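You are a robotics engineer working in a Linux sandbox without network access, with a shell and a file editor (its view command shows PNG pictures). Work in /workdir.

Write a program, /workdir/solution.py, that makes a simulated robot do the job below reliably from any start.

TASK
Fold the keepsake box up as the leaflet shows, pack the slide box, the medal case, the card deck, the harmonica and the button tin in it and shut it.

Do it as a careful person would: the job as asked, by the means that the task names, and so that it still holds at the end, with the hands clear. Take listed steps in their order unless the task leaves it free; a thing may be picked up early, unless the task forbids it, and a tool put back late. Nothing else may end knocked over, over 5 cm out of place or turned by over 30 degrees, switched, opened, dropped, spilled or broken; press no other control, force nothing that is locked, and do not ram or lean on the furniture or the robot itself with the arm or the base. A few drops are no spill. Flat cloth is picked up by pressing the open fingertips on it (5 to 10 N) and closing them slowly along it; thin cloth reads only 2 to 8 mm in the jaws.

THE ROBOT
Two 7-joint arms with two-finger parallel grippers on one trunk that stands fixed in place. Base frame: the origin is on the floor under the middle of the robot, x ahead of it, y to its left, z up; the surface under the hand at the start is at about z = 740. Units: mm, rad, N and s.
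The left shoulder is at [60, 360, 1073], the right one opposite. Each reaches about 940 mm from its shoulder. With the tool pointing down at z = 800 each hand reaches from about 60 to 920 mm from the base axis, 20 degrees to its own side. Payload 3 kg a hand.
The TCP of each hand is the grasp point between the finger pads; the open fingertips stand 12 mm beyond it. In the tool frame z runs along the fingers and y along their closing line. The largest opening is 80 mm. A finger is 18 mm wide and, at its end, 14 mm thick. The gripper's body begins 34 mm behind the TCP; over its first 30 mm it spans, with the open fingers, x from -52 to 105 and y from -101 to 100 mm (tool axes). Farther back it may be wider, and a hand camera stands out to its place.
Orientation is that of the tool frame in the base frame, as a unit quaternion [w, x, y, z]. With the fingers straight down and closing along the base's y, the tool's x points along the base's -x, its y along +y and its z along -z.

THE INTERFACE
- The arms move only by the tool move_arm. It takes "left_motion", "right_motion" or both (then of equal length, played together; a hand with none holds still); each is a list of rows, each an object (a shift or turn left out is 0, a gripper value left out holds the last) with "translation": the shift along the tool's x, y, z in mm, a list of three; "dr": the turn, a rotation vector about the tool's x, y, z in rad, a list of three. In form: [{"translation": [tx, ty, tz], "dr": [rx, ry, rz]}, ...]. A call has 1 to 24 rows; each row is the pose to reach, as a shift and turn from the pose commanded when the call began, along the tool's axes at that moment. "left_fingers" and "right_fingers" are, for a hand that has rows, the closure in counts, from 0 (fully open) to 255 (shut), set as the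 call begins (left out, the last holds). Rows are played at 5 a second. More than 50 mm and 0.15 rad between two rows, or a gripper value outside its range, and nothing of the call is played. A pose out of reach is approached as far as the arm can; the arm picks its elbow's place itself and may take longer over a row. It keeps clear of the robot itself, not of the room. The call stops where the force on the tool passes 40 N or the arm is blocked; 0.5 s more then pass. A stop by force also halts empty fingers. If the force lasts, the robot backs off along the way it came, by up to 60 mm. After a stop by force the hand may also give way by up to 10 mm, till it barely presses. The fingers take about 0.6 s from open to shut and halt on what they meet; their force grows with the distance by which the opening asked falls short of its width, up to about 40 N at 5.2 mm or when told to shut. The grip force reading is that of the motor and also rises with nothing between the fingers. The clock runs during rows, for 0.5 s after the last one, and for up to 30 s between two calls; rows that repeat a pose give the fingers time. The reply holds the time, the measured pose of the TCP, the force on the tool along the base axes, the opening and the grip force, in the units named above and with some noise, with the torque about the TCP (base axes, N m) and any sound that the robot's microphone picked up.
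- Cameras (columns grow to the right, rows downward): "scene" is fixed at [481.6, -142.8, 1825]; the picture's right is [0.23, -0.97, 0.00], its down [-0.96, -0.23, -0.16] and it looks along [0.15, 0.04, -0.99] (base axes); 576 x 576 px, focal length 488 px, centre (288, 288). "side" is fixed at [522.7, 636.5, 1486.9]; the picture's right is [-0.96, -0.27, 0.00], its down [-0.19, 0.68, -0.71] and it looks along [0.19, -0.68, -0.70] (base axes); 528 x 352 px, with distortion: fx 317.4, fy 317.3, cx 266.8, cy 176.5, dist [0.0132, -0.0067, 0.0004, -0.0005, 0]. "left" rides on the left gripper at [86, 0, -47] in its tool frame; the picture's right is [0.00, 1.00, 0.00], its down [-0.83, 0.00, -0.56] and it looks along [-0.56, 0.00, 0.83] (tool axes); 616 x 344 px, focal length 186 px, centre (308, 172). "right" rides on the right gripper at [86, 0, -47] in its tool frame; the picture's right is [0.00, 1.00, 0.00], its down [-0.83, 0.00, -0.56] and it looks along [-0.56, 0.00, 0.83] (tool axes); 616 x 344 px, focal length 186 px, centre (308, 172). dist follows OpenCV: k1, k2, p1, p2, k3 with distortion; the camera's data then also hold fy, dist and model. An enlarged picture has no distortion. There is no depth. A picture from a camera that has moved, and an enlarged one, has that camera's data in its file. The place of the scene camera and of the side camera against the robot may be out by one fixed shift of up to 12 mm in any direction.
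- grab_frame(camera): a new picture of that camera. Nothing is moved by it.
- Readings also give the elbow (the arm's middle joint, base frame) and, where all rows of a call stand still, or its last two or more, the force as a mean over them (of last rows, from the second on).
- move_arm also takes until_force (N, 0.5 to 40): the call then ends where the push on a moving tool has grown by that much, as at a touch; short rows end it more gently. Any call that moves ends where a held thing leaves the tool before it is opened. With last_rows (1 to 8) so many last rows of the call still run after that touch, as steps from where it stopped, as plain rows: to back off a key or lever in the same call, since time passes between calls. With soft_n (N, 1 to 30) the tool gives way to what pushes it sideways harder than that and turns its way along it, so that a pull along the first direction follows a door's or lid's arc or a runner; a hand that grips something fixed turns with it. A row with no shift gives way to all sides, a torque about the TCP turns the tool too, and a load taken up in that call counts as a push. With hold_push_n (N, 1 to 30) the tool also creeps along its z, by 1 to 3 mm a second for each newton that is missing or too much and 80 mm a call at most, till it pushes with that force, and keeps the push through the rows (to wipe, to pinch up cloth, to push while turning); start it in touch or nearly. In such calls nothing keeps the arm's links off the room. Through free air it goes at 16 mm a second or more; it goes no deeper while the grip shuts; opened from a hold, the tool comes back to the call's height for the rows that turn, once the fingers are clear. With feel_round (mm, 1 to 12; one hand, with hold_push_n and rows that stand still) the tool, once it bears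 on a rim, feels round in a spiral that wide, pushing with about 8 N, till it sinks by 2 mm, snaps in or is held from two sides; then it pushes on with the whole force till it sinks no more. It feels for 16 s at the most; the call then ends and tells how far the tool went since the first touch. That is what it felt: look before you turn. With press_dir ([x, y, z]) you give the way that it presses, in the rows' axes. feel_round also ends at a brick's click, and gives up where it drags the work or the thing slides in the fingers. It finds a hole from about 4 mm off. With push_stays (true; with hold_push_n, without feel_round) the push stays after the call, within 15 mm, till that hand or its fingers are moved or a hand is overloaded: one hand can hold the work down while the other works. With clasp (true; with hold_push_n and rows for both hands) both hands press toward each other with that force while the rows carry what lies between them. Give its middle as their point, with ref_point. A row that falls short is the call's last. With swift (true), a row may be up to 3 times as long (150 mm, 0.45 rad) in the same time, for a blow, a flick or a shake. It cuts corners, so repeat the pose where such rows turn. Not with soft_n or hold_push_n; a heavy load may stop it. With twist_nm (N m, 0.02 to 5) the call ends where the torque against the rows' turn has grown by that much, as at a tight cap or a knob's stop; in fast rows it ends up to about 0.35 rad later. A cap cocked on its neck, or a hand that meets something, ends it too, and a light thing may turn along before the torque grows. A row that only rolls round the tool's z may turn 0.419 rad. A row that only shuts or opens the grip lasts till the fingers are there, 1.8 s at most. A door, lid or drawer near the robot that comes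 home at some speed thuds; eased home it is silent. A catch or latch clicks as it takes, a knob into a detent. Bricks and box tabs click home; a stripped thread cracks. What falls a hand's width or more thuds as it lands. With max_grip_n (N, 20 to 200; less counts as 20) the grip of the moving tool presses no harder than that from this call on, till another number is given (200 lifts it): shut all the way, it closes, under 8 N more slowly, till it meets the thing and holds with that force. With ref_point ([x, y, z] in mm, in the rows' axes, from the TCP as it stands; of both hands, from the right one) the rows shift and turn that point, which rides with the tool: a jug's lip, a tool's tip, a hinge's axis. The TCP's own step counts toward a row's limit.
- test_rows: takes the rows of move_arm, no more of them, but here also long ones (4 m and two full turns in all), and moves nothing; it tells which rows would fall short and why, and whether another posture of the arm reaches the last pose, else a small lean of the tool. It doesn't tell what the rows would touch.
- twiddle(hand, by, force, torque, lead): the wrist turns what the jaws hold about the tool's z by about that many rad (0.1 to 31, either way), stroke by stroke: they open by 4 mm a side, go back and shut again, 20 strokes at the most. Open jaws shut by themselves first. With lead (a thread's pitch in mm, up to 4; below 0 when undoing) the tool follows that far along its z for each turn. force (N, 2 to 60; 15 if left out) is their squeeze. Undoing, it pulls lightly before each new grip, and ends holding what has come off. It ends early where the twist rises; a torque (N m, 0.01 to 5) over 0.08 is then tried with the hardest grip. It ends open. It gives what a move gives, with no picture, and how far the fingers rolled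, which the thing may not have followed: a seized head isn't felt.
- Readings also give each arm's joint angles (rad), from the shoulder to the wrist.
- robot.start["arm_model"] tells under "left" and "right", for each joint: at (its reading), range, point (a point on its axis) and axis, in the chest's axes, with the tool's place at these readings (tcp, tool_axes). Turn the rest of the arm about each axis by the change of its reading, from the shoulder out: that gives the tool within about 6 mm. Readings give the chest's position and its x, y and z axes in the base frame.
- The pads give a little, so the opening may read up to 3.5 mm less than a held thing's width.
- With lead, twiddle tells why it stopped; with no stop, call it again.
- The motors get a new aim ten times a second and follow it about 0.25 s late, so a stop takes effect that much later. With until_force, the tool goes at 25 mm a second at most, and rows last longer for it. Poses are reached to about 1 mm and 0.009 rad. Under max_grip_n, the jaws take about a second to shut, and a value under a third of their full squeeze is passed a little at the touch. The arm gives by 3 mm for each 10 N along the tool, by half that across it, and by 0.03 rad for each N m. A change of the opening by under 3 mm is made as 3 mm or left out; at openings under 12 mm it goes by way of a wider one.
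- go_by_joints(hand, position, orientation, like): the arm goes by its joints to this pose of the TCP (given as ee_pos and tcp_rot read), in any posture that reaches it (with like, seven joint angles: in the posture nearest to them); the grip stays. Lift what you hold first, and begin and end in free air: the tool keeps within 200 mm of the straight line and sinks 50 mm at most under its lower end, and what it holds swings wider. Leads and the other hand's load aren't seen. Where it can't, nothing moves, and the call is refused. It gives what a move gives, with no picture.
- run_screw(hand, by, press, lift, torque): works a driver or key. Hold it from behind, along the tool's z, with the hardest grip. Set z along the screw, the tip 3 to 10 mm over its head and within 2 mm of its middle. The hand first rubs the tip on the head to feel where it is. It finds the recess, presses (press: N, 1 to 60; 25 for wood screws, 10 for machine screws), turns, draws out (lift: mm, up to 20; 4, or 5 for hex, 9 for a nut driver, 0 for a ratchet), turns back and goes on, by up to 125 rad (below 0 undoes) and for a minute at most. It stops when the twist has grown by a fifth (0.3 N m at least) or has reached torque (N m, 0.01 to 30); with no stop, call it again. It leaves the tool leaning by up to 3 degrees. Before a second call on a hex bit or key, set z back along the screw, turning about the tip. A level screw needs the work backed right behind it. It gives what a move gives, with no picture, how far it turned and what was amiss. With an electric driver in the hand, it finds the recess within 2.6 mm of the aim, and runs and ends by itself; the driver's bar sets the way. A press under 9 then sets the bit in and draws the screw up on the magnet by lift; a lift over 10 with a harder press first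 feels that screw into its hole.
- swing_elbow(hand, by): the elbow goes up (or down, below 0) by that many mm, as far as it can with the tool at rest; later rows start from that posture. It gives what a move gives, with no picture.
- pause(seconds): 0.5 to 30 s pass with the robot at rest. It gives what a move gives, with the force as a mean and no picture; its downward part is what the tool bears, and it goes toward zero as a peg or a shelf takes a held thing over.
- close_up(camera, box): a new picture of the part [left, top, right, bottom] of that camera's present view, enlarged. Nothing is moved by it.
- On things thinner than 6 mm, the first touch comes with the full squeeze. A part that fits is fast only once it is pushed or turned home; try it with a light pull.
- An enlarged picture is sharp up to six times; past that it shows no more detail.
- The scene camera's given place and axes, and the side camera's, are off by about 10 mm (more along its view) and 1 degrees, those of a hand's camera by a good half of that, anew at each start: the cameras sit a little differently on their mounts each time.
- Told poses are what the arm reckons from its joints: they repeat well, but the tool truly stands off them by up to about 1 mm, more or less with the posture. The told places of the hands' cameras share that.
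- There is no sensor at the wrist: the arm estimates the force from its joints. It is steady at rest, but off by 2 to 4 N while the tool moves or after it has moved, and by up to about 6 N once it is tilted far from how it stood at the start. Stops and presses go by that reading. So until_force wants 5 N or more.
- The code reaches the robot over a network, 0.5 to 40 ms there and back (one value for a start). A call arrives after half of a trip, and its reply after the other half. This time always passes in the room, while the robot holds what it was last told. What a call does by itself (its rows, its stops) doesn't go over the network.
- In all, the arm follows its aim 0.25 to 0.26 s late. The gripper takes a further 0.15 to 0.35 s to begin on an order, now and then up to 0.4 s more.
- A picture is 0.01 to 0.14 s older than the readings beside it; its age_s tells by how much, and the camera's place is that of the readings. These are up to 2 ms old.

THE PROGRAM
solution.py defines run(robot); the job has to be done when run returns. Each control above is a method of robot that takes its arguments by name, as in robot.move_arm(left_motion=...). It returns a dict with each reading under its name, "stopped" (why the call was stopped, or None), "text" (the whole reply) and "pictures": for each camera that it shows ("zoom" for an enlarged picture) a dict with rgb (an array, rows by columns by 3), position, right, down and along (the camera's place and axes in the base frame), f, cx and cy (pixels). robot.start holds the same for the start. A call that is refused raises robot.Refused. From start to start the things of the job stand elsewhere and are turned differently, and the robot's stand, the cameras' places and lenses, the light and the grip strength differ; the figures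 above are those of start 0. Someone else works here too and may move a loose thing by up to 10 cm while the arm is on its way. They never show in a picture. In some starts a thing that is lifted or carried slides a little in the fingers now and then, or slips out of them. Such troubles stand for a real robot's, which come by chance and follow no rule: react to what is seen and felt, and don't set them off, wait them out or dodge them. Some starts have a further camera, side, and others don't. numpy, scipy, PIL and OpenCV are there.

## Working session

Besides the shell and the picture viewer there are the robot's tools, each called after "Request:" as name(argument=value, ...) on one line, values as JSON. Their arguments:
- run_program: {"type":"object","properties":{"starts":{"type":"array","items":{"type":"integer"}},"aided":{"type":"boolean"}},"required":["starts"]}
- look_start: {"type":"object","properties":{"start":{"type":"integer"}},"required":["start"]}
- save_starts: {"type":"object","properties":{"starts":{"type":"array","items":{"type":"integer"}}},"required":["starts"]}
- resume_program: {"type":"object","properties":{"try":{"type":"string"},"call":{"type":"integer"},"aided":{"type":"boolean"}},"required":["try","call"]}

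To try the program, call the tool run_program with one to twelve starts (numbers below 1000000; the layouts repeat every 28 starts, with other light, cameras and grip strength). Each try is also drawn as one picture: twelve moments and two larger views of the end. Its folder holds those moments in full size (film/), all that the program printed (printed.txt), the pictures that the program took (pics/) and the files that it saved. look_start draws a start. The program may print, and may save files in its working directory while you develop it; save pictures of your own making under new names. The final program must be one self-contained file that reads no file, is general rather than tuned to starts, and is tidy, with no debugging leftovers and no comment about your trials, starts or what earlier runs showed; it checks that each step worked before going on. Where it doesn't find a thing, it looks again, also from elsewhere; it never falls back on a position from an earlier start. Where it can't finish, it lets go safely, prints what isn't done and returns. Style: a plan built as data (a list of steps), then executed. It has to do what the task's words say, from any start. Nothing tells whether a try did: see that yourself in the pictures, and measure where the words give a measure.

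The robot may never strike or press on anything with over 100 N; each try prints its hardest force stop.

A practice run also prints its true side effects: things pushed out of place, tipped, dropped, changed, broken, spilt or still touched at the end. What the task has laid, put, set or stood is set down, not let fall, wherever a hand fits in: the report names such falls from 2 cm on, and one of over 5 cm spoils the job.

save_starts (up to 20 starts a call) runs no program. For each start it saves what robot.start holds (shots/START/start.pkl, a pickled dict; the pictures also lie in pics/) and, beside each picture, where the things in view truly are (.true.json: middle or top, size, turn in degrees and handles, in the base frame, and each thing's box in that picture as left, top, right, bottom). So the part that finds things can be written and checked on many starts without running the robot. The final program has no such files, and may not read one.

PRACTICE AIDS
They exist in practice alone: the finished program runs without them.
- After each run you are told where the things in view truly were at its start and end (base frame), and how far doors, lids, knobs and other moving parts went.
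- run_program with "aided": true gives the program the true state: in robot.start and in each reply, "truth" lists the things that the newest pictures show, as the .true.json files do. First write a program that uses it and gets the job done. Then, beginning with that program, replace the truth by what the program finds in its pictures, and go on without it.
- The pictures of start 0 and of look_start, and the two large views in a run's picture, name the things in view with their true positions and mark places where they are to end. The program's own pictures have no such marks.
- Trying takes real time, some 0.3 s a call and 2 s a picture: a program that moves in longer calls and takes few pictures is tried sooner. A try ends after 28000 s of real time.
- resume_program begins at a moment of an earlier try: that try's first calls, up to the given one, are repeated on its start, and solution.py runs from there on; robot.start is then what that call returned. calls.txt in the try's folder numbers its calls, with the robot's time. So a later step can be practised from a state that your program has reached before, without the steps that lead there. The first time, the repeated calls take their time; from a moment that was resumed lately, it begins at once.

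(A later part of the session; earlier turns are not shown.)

```bash
cd /workdir; for r in 57 60 66 68; do echo == $r; awk '/STEP .* draw the box along/{s=1} s' runs/100_start$r/log.txt | sed -E 's/ (FW|WT|IW|NS|nfe|ffe|FS)=[0-9]+(\/[-0-9nan]+)?//g' | cut -c1-190 | head -48; done
```

```text
== 57
#1351 1780s STEP 26 draw the box along (real 3075)
#1351 1780s  > drag right 9.5 15
#1354 1784s   measure ok [0.92] 0.0s at 670 -7 12.1 err -1.8 0.1 0.1 | BW=2/nan FL=51/nan nbe=87/81 NW=94/nan fbe=85/86 FWg=94/nan
#1363 1798s   measure ok [0.9] 0.0s at 656 -207 0.0 err -2.1 -1.7 0.0 | BW=2/nan FL=51/nan nbe=87/81 NW=94/nan fbe=85/86 FWg=95/nan
#1363 1798s  < drag T 658 -205 0 nbe=81 fbe=86
#1363 1798s STEP 27 raise the back wall and the lid (real 3106)
#1366 1802s   measure ok [0.99, 0.7] 0.2s at 658 -208 0.3 err -0.4 -2.6 0.3 | BW=5/3 LID=-3/nan FL=50/nan nbe=87/81 NW=94/95 fbe=85/86 FWg=95/nan
#1367 1805s   extra {'right hand out of reach, approached as far as the arm can': 'row 11 (row 11: the arm is stretched; short by 7.0 mm and 0.0 rad)'}
#1367 1805s  > let_go
#1371 1814s  < let_go T 658 -205 0 FL=47 nbe=81
#1374 1817s   measure ok [0.99, 0.68] 0.2s at 657 -207 0.1 err -1.2 -2.2 0.1 | BW=5/3 LID=-4/nan FL=50/nan nbe=87/81 NW=94/95 fbe=84/86 FWg=96/nan
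#1375 1820s   extra {'right hand out of reach, approached as far as the arm can': 'row 11 (row 11: the arm is stretched; short by 11.0 mm and 0.017 rad)'}
#1375 1820s  > let_go
#1379 1829s  < let_go T 658 -205 0 FL=47 nbe=81
#1382 1832s   measure ok [0.99, 0.71] 0.2s at 657 -207 0.1 err -1.1 -1.7 0.1 | BW=4/3 LID=-3/nan FL=49/nan nbe=87/81 NW=94/95 fbe=84/86 FWg=96/nan
#1383 1835s   extra {'right hand out of reach, approached as far as the arm can': 'row 11 (row 11: the arm is stretched; short by 14.0 mm and 0.017 rad)'}
#1383 1835s  > let_go
#1388 1844s  < let_go T 658 -205 0 FL=47 nbe=81
#1388 1844s GAVE UP out of reach
#1388 1844s  > let_go
#1390 1847s  < let_go T 658 -205 0 FL=47 nbe=81
== 60
#1183 1528s STEP 26 draw the box along (real 2660)
#1183 1528s  > drag right 9.5 15
#1186 1532s   measure ok [0.87, 0.91] 0.1s at 597 -34 0.8 err -0.4 -2.6 -0.2 | BW=2/nan FL=51/nan nbe=88/87 NW=96/nan fbe=85/87 FWg=98/nan
#1195 1546s   measure ok [0.91] 0.0s at 619 -208 0.3 err -1.4 -3.6 0.3 | BW=2/nan FL=51/nan nbe=88/87 NW=96/nan fbe=85/87 FWg=98/nan
#1195 1546s  < drag T 620 -204 0 nbe=87 fbe=87
#1195 1546s STEP 27 raise the back wall and the lid (real 2691)
#1198 1550s   measure ok [0.96, 0.63] 0.2s at 619 -207 0.4 err -1.2 -3.0 0.4 | BW=3/3 LID=-2/nan FL=50/nan nbe=88/87 NW=96/94 fbe=85/87 FWg=98/nan
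#1218 1585s   measure ok [0.87, 0.9] 0.1s at 620 -213 0.7 err -0.9 -3.8 -0.3 | BW=87/88 LID=7/6 FL=46/45 nbe=88/90 NW=96/94 fbe=85/90 FWg=98/96
#1218 1585s STEP 28 bring the lid down and tuck its flap in (real 2795)
#1238 1616s   measure ok [0.85, 0.95, 0.94] 0.2s at 620 -220 -0.3 err -0.7 -3.1 -0.3 | BW=77/81 LID=102/59 FL=87/37 nbe=87/89 NW=96/94 fbe=85/89 FWg=98/96
#1238 1616s STEP 29 press the lid shut (real 2872)
#1239 1617s   STOP move_arm stopped in row 5 (right hand): the force on the tool passed its limit at 40 N (the readings are | T 727 -206 3 BW=83 LID=62 FL=37 nbe=89 NW=91 fbe=89
#1239 1617s  > let_go
#1242 1624s  < let_go T 727 -211 4 NW=91
#1249 1638s   measure ok [0.24, 0.21, 0.74, 0.97] 0.3s at 728 -214 4.5 err 0.8 -2.7 0.5 | BW=48/nan LID=58/54 FL=87/37 nbe=87/88 NW=96/91 fbe=85/nan FWg=98/nan
#1252 1640s   measure ok [0.92] 0.1s at 728 -215 4.5 err 0.6 -4.5 0.5 | BW=43/nan LID=63/54 FL=87/37 nbe=87/nan NW=96/91 fbe=85/nan FWg=98/nan
#1252 1640s GAVE UP the back wall has not come up
#1252 1640s  > let_go
#1257 1647s  < let_go T 727 -211 4 NW=91
== 66
#1328 1830s STEP 26 draw the box along (real 3110)
#1328 1830s  > drag right 9.5 15
#1331 1834s   measure ok [0.93] 0.0s at 599 -30 -0.6 err -0.0 -0.2 0.4 | BW=3/nan LID=-1/nan FL=52/nan nbe=87/83 NW=93/nan fbe=84/87 FWg=98/nan
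#1340 1847s   measure ok [0.8, 0.8, 0.86] 0.2s at 618 -205 0.0 err -1.2 -0.4 0.0 | BW=3/nan LID=-1/nan FL=52/nan nbe=87/83 NW=93/nan fbe=84/87 FWg=98/nan
#1340 1847s  < drag T 619 -205 0 nbe=83 fbe=87
#1340 1847s STEP 27 raise the back wall and the lid (real 3139)
#1343 1851s   measure ok [0.99, 0.7] 0.1s at 620 -207 0.2 err 0.5 -1.9 0.2 | BW=3/3 LID=-2/nan FL=52/nan nbe=87/83 NW=93/94 fbe=84/87 FWg=98/nan
#1363 1885s   measure ok [0.86, 0.86, 0.84] 0.3s at 621 -213 0.8 err 0.2 -3.5 -0.2 | BW=85/87 LID=5/6 FL=47/44 nbe=87/89 NW=93/94 fbe=84/90 FWg=98/97
#1363 1885s STEP 28 bring the lid down and tuck its flap in (real 3250)
#1383 1917s   measure ok [0.81, 0.88, 0.8, 0.88, 0.8, 0.81, 0.88] 0.6s at 619 -221 -0.8 err -0.2 -2.8 0.2 | BW=75/79 LID=57/55 FL=87/50 nbe=87/89 NW=93/93 fbe=84/89 FWg=98/97
#1385 1922s   STOP move_arm stopped in row 18 (right hand): the force on the tool passed its limit at 42 N (the readings ar | T 708 -220 2 BW=65 LID=59 FL=124 nbe=88 NW=93 fbe=88 FWg=97
#1385 1922s  > let_go
#1390 1932s  < let_go T 705 -223 1 FL=70 NW=93
#1393 1934s   measure ok [0.36, 0.11, 0.84, 0.47, 0.77, 0.12] 0.7s at 705 -211 1.4 err 0.2 12.2 0.4 | BW=66/52 LID=35/49 FL=87/70 nbe=87/87 NW=93/93 fbe=84/nan FWg=98/97
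#1396 1937s   measure ok [0.94, 0.47] 0.1s at 705 -225 0.7 err -0.1 -1.8 -0.3 | BW=49/52 LID=52/49 FL=86/70 nbe=87/87 NW=93/93 fbe=84/nan FWg=99/97
#1416 1970s   measure ok [0.54, 0.53, 0.86, 0.86, 0.86] 0.4s at 705 -250 1.4 err -0.5 -0.5 0.4 | BW=86/54 LID=1/44 FL=47/55 nbe=87/87 NW=93/93 fbe=84/88 FWg=99/97
#1419 1973s   measure ok [0.86, 0.87, 0.82, 0.89, 0.81] 0.3s at 705 -250 1.3 err -1.1 -0.4 0.3 | BW=85/54 LID=4/44 FL=47/55 nbe=87/87 NW=93/93 fbe=84/88 FWg=99/97
#1425 1988s   STOP move_arm stopped in row 13 (right hand): the force on the tool passed its limit at 49 N (the readings ar | T 713 -312 -6 BW=74 LID=57 FL=76 nbe=92 NW=92 fbe=95 FWg=94
#1425 1988s  > let_go
#1430 1999s  < let_go T 712 -312 -6 LID=48 FL=70 nbe=88 NW=92
#1433 2002s   measure ok [0.27, 0.32, 0.25, 0.96, 0.98, 0.6] 0.6s at 712 -312 -6.0 err 0.2 0.0 0.0 | BW=50/50 LID=49/48 FL=47/70 nbe=87/88 NW=93/92 fbe=84/nan FWg=99/94
#1436 2005s   measure ok [0.98, 0.72] 0.2s at 712 -312 -5.7 err -0.1 -0.5 0.3 | BW=47/50 LID=51/48 FL=47/70 nbe=87/88 NW=93/92 fbe=84/nan FWg=99/94
#1456 2037s   measure ok [0.52, 0.55, 0.89] 0.2s at 709 -332 -5.8 err -0.7 0.2 0.2 | BW=85/56 LID=-7/44 FL=47/55 nbe=87/88 NW=93/92 fbe=84/88 FWg=99/94
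#1459 2039s   measure ok [0.8, 0.87, 0.88, 0.8] 0.2s at 710 -331 -5.9 err -0.3 0.6 0.1 | BW=85/56 LID=-6/44 FL=47/55 nbe=88/88 NW=93/92 fbe=84/88 FWg=99/94
#1464 2051s   extra {'left hand out of reach, approached as far as the arm can': 'row 8 (row 8: the arm is stretched; short by 11.0 mm and 0.035 rad)'}
#1464 2051s  > let_go
#1469 2062s  < let_go T 710 -333 -6 LID=50 FL=70 nbe=88 NW=92
#1469 2062s GAVE UP out of reach
#1469 2062s  > let_go
#1474 2068s  < let_go T 710 -333 -6 LID=50 FL=70 nbe=88 NW=92
== 68
#1515 1981s STEP 26 draw the box along (real 3410)
#1515 1981s  > drag right 9.5 15
#1520 1988s   measure ok [0.99] 0.0s at 598 -26 -0.6 err 0.3 0.4 0.4 | BW=3/nan LID=-2/nan FL=48/nan nbe=87/83 NW=94/nan fbe=86/87 FWg=96/nan
#1529 2002s   measure ok [0.93] 0.1s at 619 -206 -0.1 err 0.0 -0.8 -0.1 | BW=3/nan LID=-2/nan FL=48/nan nbe=87/83 NW=94/nan fbe=85/87 FWg=96/nan
#1529 2002s  < drag T 619 -205 0 nbe=83 fbe=87
#1529 2002s STEP 27 raise the back wall and the lid (real 3440)
#1532 2006s   measure ok [0.99, 0.71] 0.2s at 621 -207 0.2 err 2.3 -2.1 0.2 | BW=2/4 FL=48/nan nbe=87/83 NW=94/95 fbe=85/87 FWg=96/nan
#1543 2026s   elbow left [227.9, 439.1, 1342.1] -> [176.8, 335.8, 1377.0]
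#1543 2026s   extra {'left hand out of reach, approached as far as the arm can': 'row 1'}
#1553 2043s   measure ok [0.91] 0.1s at 622 -214 -0.2 err 0.7 -4.1 -0.2 | BW=85/87 LID=3/6 FL=47/43 nbe=87/89 NW=94/95 fbe=85/90 FWg=96/95
#1553 2043s STEP 28 bring the lid down and tuck its flap in (real 3541)
#1573 2072s   measure ok [0.92, 0.82] 0.1s at 622 -217 -0.6 err 1.1 -3.4 0.4 | BW=81/86 LID=87/82 FL=87/88 nbe=87/89 NW=94/94 fbe=85/89 FWg=96/95
#1573 2072s STEP 29 press the lid shut (real 3605)
#1575 2075s   STOP move_arm stopped in row 3 (left hand): the force on the tool changed by as much as was asked; the comman | T 622 -214 0 BW=86 LID=82 FL=88 nbe=89 fbe=89
#1583 2089s   measure ok [0.93, 0.85] 0.2s at 624 -217 -0.4 err 1.5 -3.5 -0.4 | BW=82/nan LID=86/82 FL=87/88 nbe=87/nan NW=94/94 fbe=85/nan FWg=95/nan
#1585 2092s   STOP move_arm stopped in row 3 (left hand): the force on the tool changed by as much as was asked; the comman | T 622 -214 0 LID=82 FL=88 NW=94 FWg=95
#1590 2100s   measure ok [0.95, 0.87, 0.95] 0.2s at 624 -217 -0.5 err 1.7 -3.2 -0.5 | BW=83/nan LID=85/82 FL=88/88 nbe=87/nan NW=94/94 fbe=85/nan FWg=95/nan
#1592 2102s   STOP move_arm stopped in row 3 (left hand): the force on the tool changed by as much as was asked; the comman | T 623 -215 0 LID=82 FL=88 NW=94 FWg=95
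#1597 2110s   measure ok [0.94, 0.85] 0.1s at 624 -218 -0.4 err 0.9 -2.6 -0.4 | BW=83/nan LID=85/82 FL=88/88 nbe=87/nan NW=94/94 fbe=85/nan FWg=95/nan
#1597 2110s GAVE UP the lid does not stay shut
#1597 2110s  > let_go
#1599 2116s  < let_go T 623 -215 0 LID=82 FL=88 NW=94
```

```bash
cd /workdir; wc -l src/*.py; cat src/a_base.py
```

```text
  267 src/a_base.py
  128 src/b_model.py
  237 src/c_vision.py
  121 src/d_things.py
  165 src/e_pinch.py
  447 src/f_job.py
  512 src/g_fold.py
 1877 total
"""Fold the keepsake box, pack the five keepsakes in it and shut it.

Lengths are in mm, angles in degrees, forces in N. All is worked out for a blank whose lid
lies to the robot's left; for one that lies the other way round, the room is mirrored.

The blank's own frame has its origin on the table under the middle of the base, x across the
blank (away from the robot) and y along it, from the front wall to the lid.
"""
from collections import namedtuple
from contextlib import suppress

import cv2
import numpy as np
from scipy.spatial.transform import Rotation

TABLE = 740.0
HANDS = ('left', 'right')
OTHER = {'left': 'right', 'right': 'left'}
SIDE = {'left': 1, 'right': -1}
SHOULDER = {hand: np.array([60.0, 360.0 * SIDE[hand], 1073.0]) for hand in HANDS}
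REACH = 775.0                       # from the shoulder, in plan, with the fingers on the table
DOWN = np.diag([-1.0, 1.0, -1.0])   # fingers down, closing along y, camera toward the robot
UP = np.array([0.0, 0.0, 1.0])
TIP = 11.7                          # the fingertips' end, beyond the TCP
FINGER = 13.5                       # a fingertip's thickness
HALF_FINGER = 8.75                  # half its width


class Stopped(Exception):
    """A move ended short of its goal."""


class GiveUp(Exception):
    """A step could not be done."""


def turn(axis, angle):
    """The rotation by angle about a unit axis."""
    x, y, z = axis
    cross = np.array([[0, -z, y], [z, 0, -x], [-y, x, 0]], float)
    angle = np.radians(angle)
    return np.eye(3) + np.sin(angle) * cross + (1 - np.cos(angle)) * cross @ cross


def rx(angle):
    return turn((1, 0, 0), angle)


def ry(angle):
    return turn((0, 1, 0), angle)


def rz(angle):
    return turn((0, 0, 1), angle)


def unit(angle):
    return np.array([np.cos(np.radians(angle)), np.sin(np.radians(angle))])


def heading(vector):
    return float(np.degrees(np.arctan2(vector[1], vector[0])))


def wrap(angle, period=360.0):
    return (angle + period / 2) % period - period / 2


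def reach(hand, point):
    return float(np.linalg.norm((np.asarray(point)[:2] - SHOULDER[hand][:2])))


def tip_pose(point, rotation, x=0.0, y=0.0):
    """The pose that brings the point (x, y) of the plane of the fingertips to point."""
    return np.asarray(point, float) - rotation @ [x, y, TIP], rotation


def raised(pose, height):
    return pose[0] + UP * height, pose[1]


# ---------------------------------------------------------------------------------- the arms

class Arms:
    """Moves the hands to poses (position, rotation) given in the base frame."""

    def __init__(self, robot):
        self.robot = robot
        self.reply = robot.start
        self.flip = np.eye(3)
        self.name = {hand: hand for hand in HANDS}
        self.aim = {hand: self.pose(hand) for hand in HANDS}
        self.clicks = 0

    def mirror(self):
        """From now on, see the room mirrored left to right."""
        self.flip = np.diag([1.0, -1.0, 1.0])
        self.name = OTHER
        old = self.aim
        self.aim = {OTHER[hand]: (self.flip @ p, self.flip @ r @ self.flip) for hand, (p, r) in old.items()}

    def read(self, hand, what):
        return self.reply[f'{self.name[hand]}_{what}']

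    def pose(self, hand):
        w, x, y, z = self.read(hand, 'tcp_rot')
        rotation = Rotation.from_quat([x, y, z, w]).as_matrix()
        return self.flip @ self.read(hand, 'ee_pos'), self.flip @ rotation @ self.flip

    def force(self, hand):
        return self.flip @ self.read(hand, 'contact_force')

    def gap(self, hand):
        return self.read(hand, 'finger_gap')

    def call(self, control, **options):
        self.reply = getattr(self.robot, control)(**options)
        self.clicks += str(self.reply.get('heard', '')).count('click')

    def pause(self, seconds):
        self.call('pause', seconds=seconds)
        if self.reply['stopped']:
            self.aim = {hand: self.pose(hand) for hand in HANDS}
            raise Stopped(self.reply['stopped'])

    def picture(self, hand):
        """A picture from the hand at rest in free air."""
        self.pause(0.5)
        self.aim[hand] = self.pose(hand)
        return self.robot.grab_frame(camera=self.name[hand])['pictures'][self.name[hand]]

    def play(self, hand, poses, gap=None, **options):
        """One call of move_arm, with a row for each pose."""
        name = self.name[hand]
        if gap is not None:
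            options[f'{name}_fingers'] = int(round(255 * (1 - np.clip(gap, 0, 80) / 80)))
        for _ in range(10):
            origin, axes = self.aim[hand]
            rows = [{'translation': (self.flip @ axes.T @ (p - origin)).tolist(),
                     'dr': Rotation.from_matrix(self.flip @ axes.T @ r @ self.flip).as_rotvec().tolist()}
                    for p, r in poses]
            self.call('move_arm', **{f'{name}_motion': rows}, **options)
            why = self.reply['stopped']
            if not why and any(key.startswith(name) and 'out of reach' in key for key in self.reply):
                why = 'out of reach'
            if not why:
                self.aim[hand] = poses[-1]
                return
            here = self.aim[hand] = self.pose(hand)
            if 'held thing left' not in why:
                break
            nearest = np.argmin([np.linalg.norm(p - here[0]) + 100 * np.linalg.norm(r - here[1]) for p, r in poses])
            poses = poses[nearest:]
        raise Stopped(why)

    def move(self, hand, poses, gap=None, step=40.0, swing=7.5, **options):
        """Go through the poses in straight lines, in rows of at most step mm and swing degrees."""
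        rows = []
        p0, r0 = self.aim[hand]
        for p, r in poses:
            spin = Rotation.from_matrix(r0.T @ r).as_rotvec()
            span = max(np.linalg.norm(p - p0) / step, np.degrees(np.linalg.norm(spin)) / swing)
            count = max(1, int(np.ceil(span - 1e-6)))
            for part in np.arange(1, count + 1) / count:
                rows.append((p0 + (p - p0) * part, r0 @ Rotation.from_rotvec(spin * part).as_matrix()))
            p0, r0 = p, r
        for first in range(0, len(rows), 24):
            self.play(hand, rows[first:first + 24], gap, **options)

    def shift(self, hand, offset, gap=None, **options):
        p, r = self.aim[hand]
        self.move(hand, [(p + offset, r)], gap, **options)

    def grip(self, hand, gap, rows=4, **options):
        """Open or shut the fingers. A jolt as they meet something is no reason to stop."""
        pose = self.aim[hand]
        try:
            self.play(hand, [pose] * rows, gap, **options)
        except Stopped:
            self.play(hand, [pose] * rows, gap, **options)

    def touch(self, hand, pose, force=7):
        """Go slowly to pose; True if the hand met something on the way."""
        try:
            self.move(hand, [pose], step=5, until_force=force)
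        except Stopped:
            return True
        return False

    def inward(self, hand):
        way = (SHOULDER[hand] - self.aim[hand][0]) * [1, 1, 0]
        return way / np.linalg.norm(way)

    def trim(self, hand, wanted, limit):
        """The shift that brings the force on the tool toward wanted, given how the arm yields."""
        shift = (self.force(hand) - wanted) * [0.13, 0.13, 0.3]
        shift -= 0.22 * shift[2] * self.inward(hand)
        return shift * min(1.0, limit / (np.linalg.norm(shift) + 1e-9))

    def bear(self, hand, wanted, limit=3.5, steps=12):
        """Sink in small steps till the force on the tool is as wanted."""
        for _ in range(steps):
            if self.force(hand)[2] > wanted[2] - 2:
                return
            self.shift(hand, self.trim(hand, wanted, limit), step=1.2)

    def rise(self, hand, height, gap=None):
        """Go straight up out of a contact."""
        self.shift(hand, UP * height, gap)
        self.aim[hand] = self.pose(hand)

    def lift(self, hand, height):
        """Rise till the TCP is at least height above the table."""
        rise = TABLE + height - self.aim[hand][0][2]
        if rise > 1:
            self.shift(hand, UP * rise)

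    def travel(self, hand, pose, gap=None, height=105.0):
        """Go to pose over the top of everything, turning the wrist by way of its middle."""
        p0, r0 = self.aim[hand]
        p1, r1 = pose
        way = []
        if p0[2] < TABLE + height - 1:
            self.lift(hand, height)
            p0 = self.aim[hand][0]
        above = np.append(p1[:2], max(p1[2], TABLE + height))
        start, end = heading(-r0[:, 0]), heading(-r1[:, 0])
        if abs(end - start) > 130:
            way.append(((p0 + above) / 2, rz((start + end) / 2) @ DOWN))
        way.append((above, r1))
        if above[2] > p1[2]:
            way.append(pose)
        self.move(hand, way, gap)

    def park(self, hand):
        """Wait to the side, where the other arm has room. Going by the joints also sets the elbow straight."""
        name, spot = self.name[hand], np.array([350.0, 410.0 * SIDE[hand], TABLE + 230])
        if np.linalg.norm(self.aim[hand][0] - spot) < 8:
            return
        self.lift(hand, 130)
        swing = -0.17 * SIDE[name]
        try:
            self.call('go_by_joints', hand=name, position=(self.flip @ spot).tolist(), orientation=[0, 0, 1, 0],
                      like=[swing, -0.68, 0, 2.98, 0, 0.85, swing])
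        except self.robot.Refused:
            self.travel(hand, (spot, DOWN))
        self.aim[hand] = self.pose(hand)
        if self.reply['stopped']:
            raise Stopped(self.reply['stopped'])

    def tuck_elbow(self, hand):
        """Raise an elbow that has swung far out, where it could meet a wall."""
        if abs(self.read(hand, 'elbow')[1]) > 430:
            with suppress(self.robot.Refused):
                self.call('swing_elbow', hand=self.name[hand], by=100)
                self.aim[hand] = self.pose(hand)

    def take_turn(self, hand):
        """Get the other arm out of the way, and straighten this one if its elbow has wandered."""
        self.park(OTHER[hand])
        self.straighten(hand)

    def straighten(self, hand):
        if abs(self.read(hand, 'joint angles')[2]) > 0.7:
            self.park(hand)
```

```bash
cd /workdir; cat src/b_model.py
```

```text
# --------------------------------------------------------------------------------- the blank

Panel = namedtuple('Panel', 'parent hinge out length pieces')     # the pieces are convex outlines


def both_halves(half):
    return half + [(-x, y) for x, y in reversed(half)]


def cut_blank():
    """The panels of the flat blank, each after the one that it hangs on."""
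    def strip(parent, start, end, half_widths, *more):
        outline = both_halves(list(zip(half_widths, (start, end))))
        return Panel(parent, (0, start), (0, np.sign(end)), abs(end - start), [outline, *more])

    tabs = [[(s * 38, -212), (s * 73, -212), (s * 73, -217), (s * 38, -217)] for s in (-1, 1)]
    panels = {
        'base': Panel(None, None, None, None, [both_halves([(101.6, -106.5), (101.6, 106.5)])]),
        'front wall': strip('base', -106.5, -157.6, (101.6, 101.6)),
        'wall top': strip('front wall', -157.6, -164.1, (98.8, 98.8)),
        'inner wall': strip('wall top', -164.1, -214.0, (99.0, 96.2), *tabs),
        'back wall': strip('base', 106.5, 157.6, (101.6, 101.6)),
        'lid': strip('back wall', 157.6, 360.5, (97.0, 97.0)),
        'flap': strip('lid', 360.5, 404.6, (93.0, 80.5)),
    }
    for name, s in (('near', -1), ('far', 1)):
        side = [(101.6, -103.2), (153.0, -103.2), (153.0, 103.2), (101.6, 103.2)]
        panels[f'{name} side'] = Panel('base', (s * 101.6, 0), (s, 0), 51.4, [[(s * x, y) for x, y in side]])
        for end, e in (('front', -1), ('back', 1)):
            ear = [(104.8, 103.2), (150.8, 103.2), (150.8, 144.0), (140.5, 163.0), (104.8, 163.0)]
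            panels[f'{name} {end} ear'] = Panel(f'{name} side', (s * 127, e * 103.2), (0, e), 59.8,
                                                [[(s * x, e * y) for x, y in ear]])
        wing = [(97.0, 163.0), (114.0, 171.5), (129.0, 190.0), (140.2, 212.0), (140.2, 338.5), (97.0, 355.5)]
        panels[f'{name} wing'] = Panel('lid', (s * 97, 240), (s, 0), 43.2, [[(s * x, y) for x, y in wing]])
    return panels


PANELS = cut_blank()
HINGES = [name for name, panel in PANELS.items() if panel.parent]
INDEX = {name: 3 + i for i, name in enumerate(HINGES)}     # a state is x, y, yaw and the hinges' angles
HALF_CARD = 1.5


def rim(outline, spacing=9.0):
    """Points round a panel's outline, the outline's direction at each, and which are corners."""
    corners = np.array([(x, y, 0.0) for x, y in outline])
    points, ways, is_corner = [], [], []
    for a, b in zip(corners, np.roll(corners, -1, axis=0)):
        length = np.linalg.norm(b - a)
        count = max(2, int(round(length / spacing)))
        points += [a + (b - a) * i / count for i in range(count)]
        ways += [(b - a) / length] * count
        is_corner += [True] + [False] * (count - 1)
    return np.array(points), np.array(ways), np.array(is_corner)


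RIMS = [(i, rim(outline)) for i, panel in enumerate(PANELS.values()) for outline in panel.pieces]
RIM_POINT, RIM_WAY, RIM_CORNER = (np.concatenate(part) for part in zip(*(parts for _, parts in RIMS)))
RIM_PANEL = np.concatenate([np.full(len(parts[0]), i) for i, parts in RIMS])
RIM_PARTS = np.split(np.arange(len(RIM_POINT)), np.cumsum([len(parts[0]) for _, parts in RIMS])[:-1])


def unfold(state):
    """Where each panel lies: its rotation and its offset, as two arrays."""
    placed = {'base': (rz(state[2]), np.array([state[0], state[1], TABLE + HALF_CARD]))}
    for name in HINGES:
        panel = PANELS[name]
        rotation, offset = placed[panel.parent]
        angle = state[INDEX[name]]
        if angle:
            fold = turn((panel.out[1], -panel.out[0], 0), angle)
            hinge = np.array([*panel.hinge, 0.0])
            rotation, offset = rotation @ fold, offset + rotation @ (hinge - fold @ hinge)
        placed[name] = rotation, offset
    return tuple(np.array(part) for part in zip(*placed.values()))


def place(frames, points, panels):
    rotations, offsets = frames
    return np.einsum('nij,nj->ni', rotations[panels], points) + offsets[panels]


def faces(state):
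    """The rim points of the card's lower and upper faces."""
    frames = unfold(state)
    middle = place(frames, RIM_POINT, RIM_PANEL)
    normal = HALF_CARD * frames[0][RIM_PANEL, :, 2]
    return np.stack([middle - normal, middle + normal])


def distance_to_blank(points, pose):
    """The least distance, in plan, from the points to a flat blank at pose."""
    local = (points - pose[:2]) @ rz(pose[2])[:2, :2]
    return min(np.linalg.norm(np.maximum(abs(local - middle) - half, 0), axis=1).min()
               for middle, half in (((0, 0), (153, 160)), ((0, 257), (140, 93)), ((0, 93.5), (97, 309.5))))


class Blank:
    """What is known of the blank: where it lies and how far each crease is bent."""

    def __init__(self):
        self.state = np.zeros(3 + len(HINGES))

    def __getitem__(self, hinge):
        return float(self.state[INDEX[hinge]])

    def __setitem__(self, hinge, angle):
        self.state[INDEX[hinge]] = angle

    @property
    def yaw(self):
        return float(self.state[2])

    @property
    def axes(self):
        return rz(self.yaw)

    @property
    def height(self):
        return float(faces(self.state)[..., 2].max()) - TABLE

    def point(self, x, y, z=0.0):
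        return np.array([self.state[0], self.state[1], TABLE]) + self.axes @ [x, y, z]

    def local(self, points):
        return (points - self.point(0, 0)) @ self.axes
```

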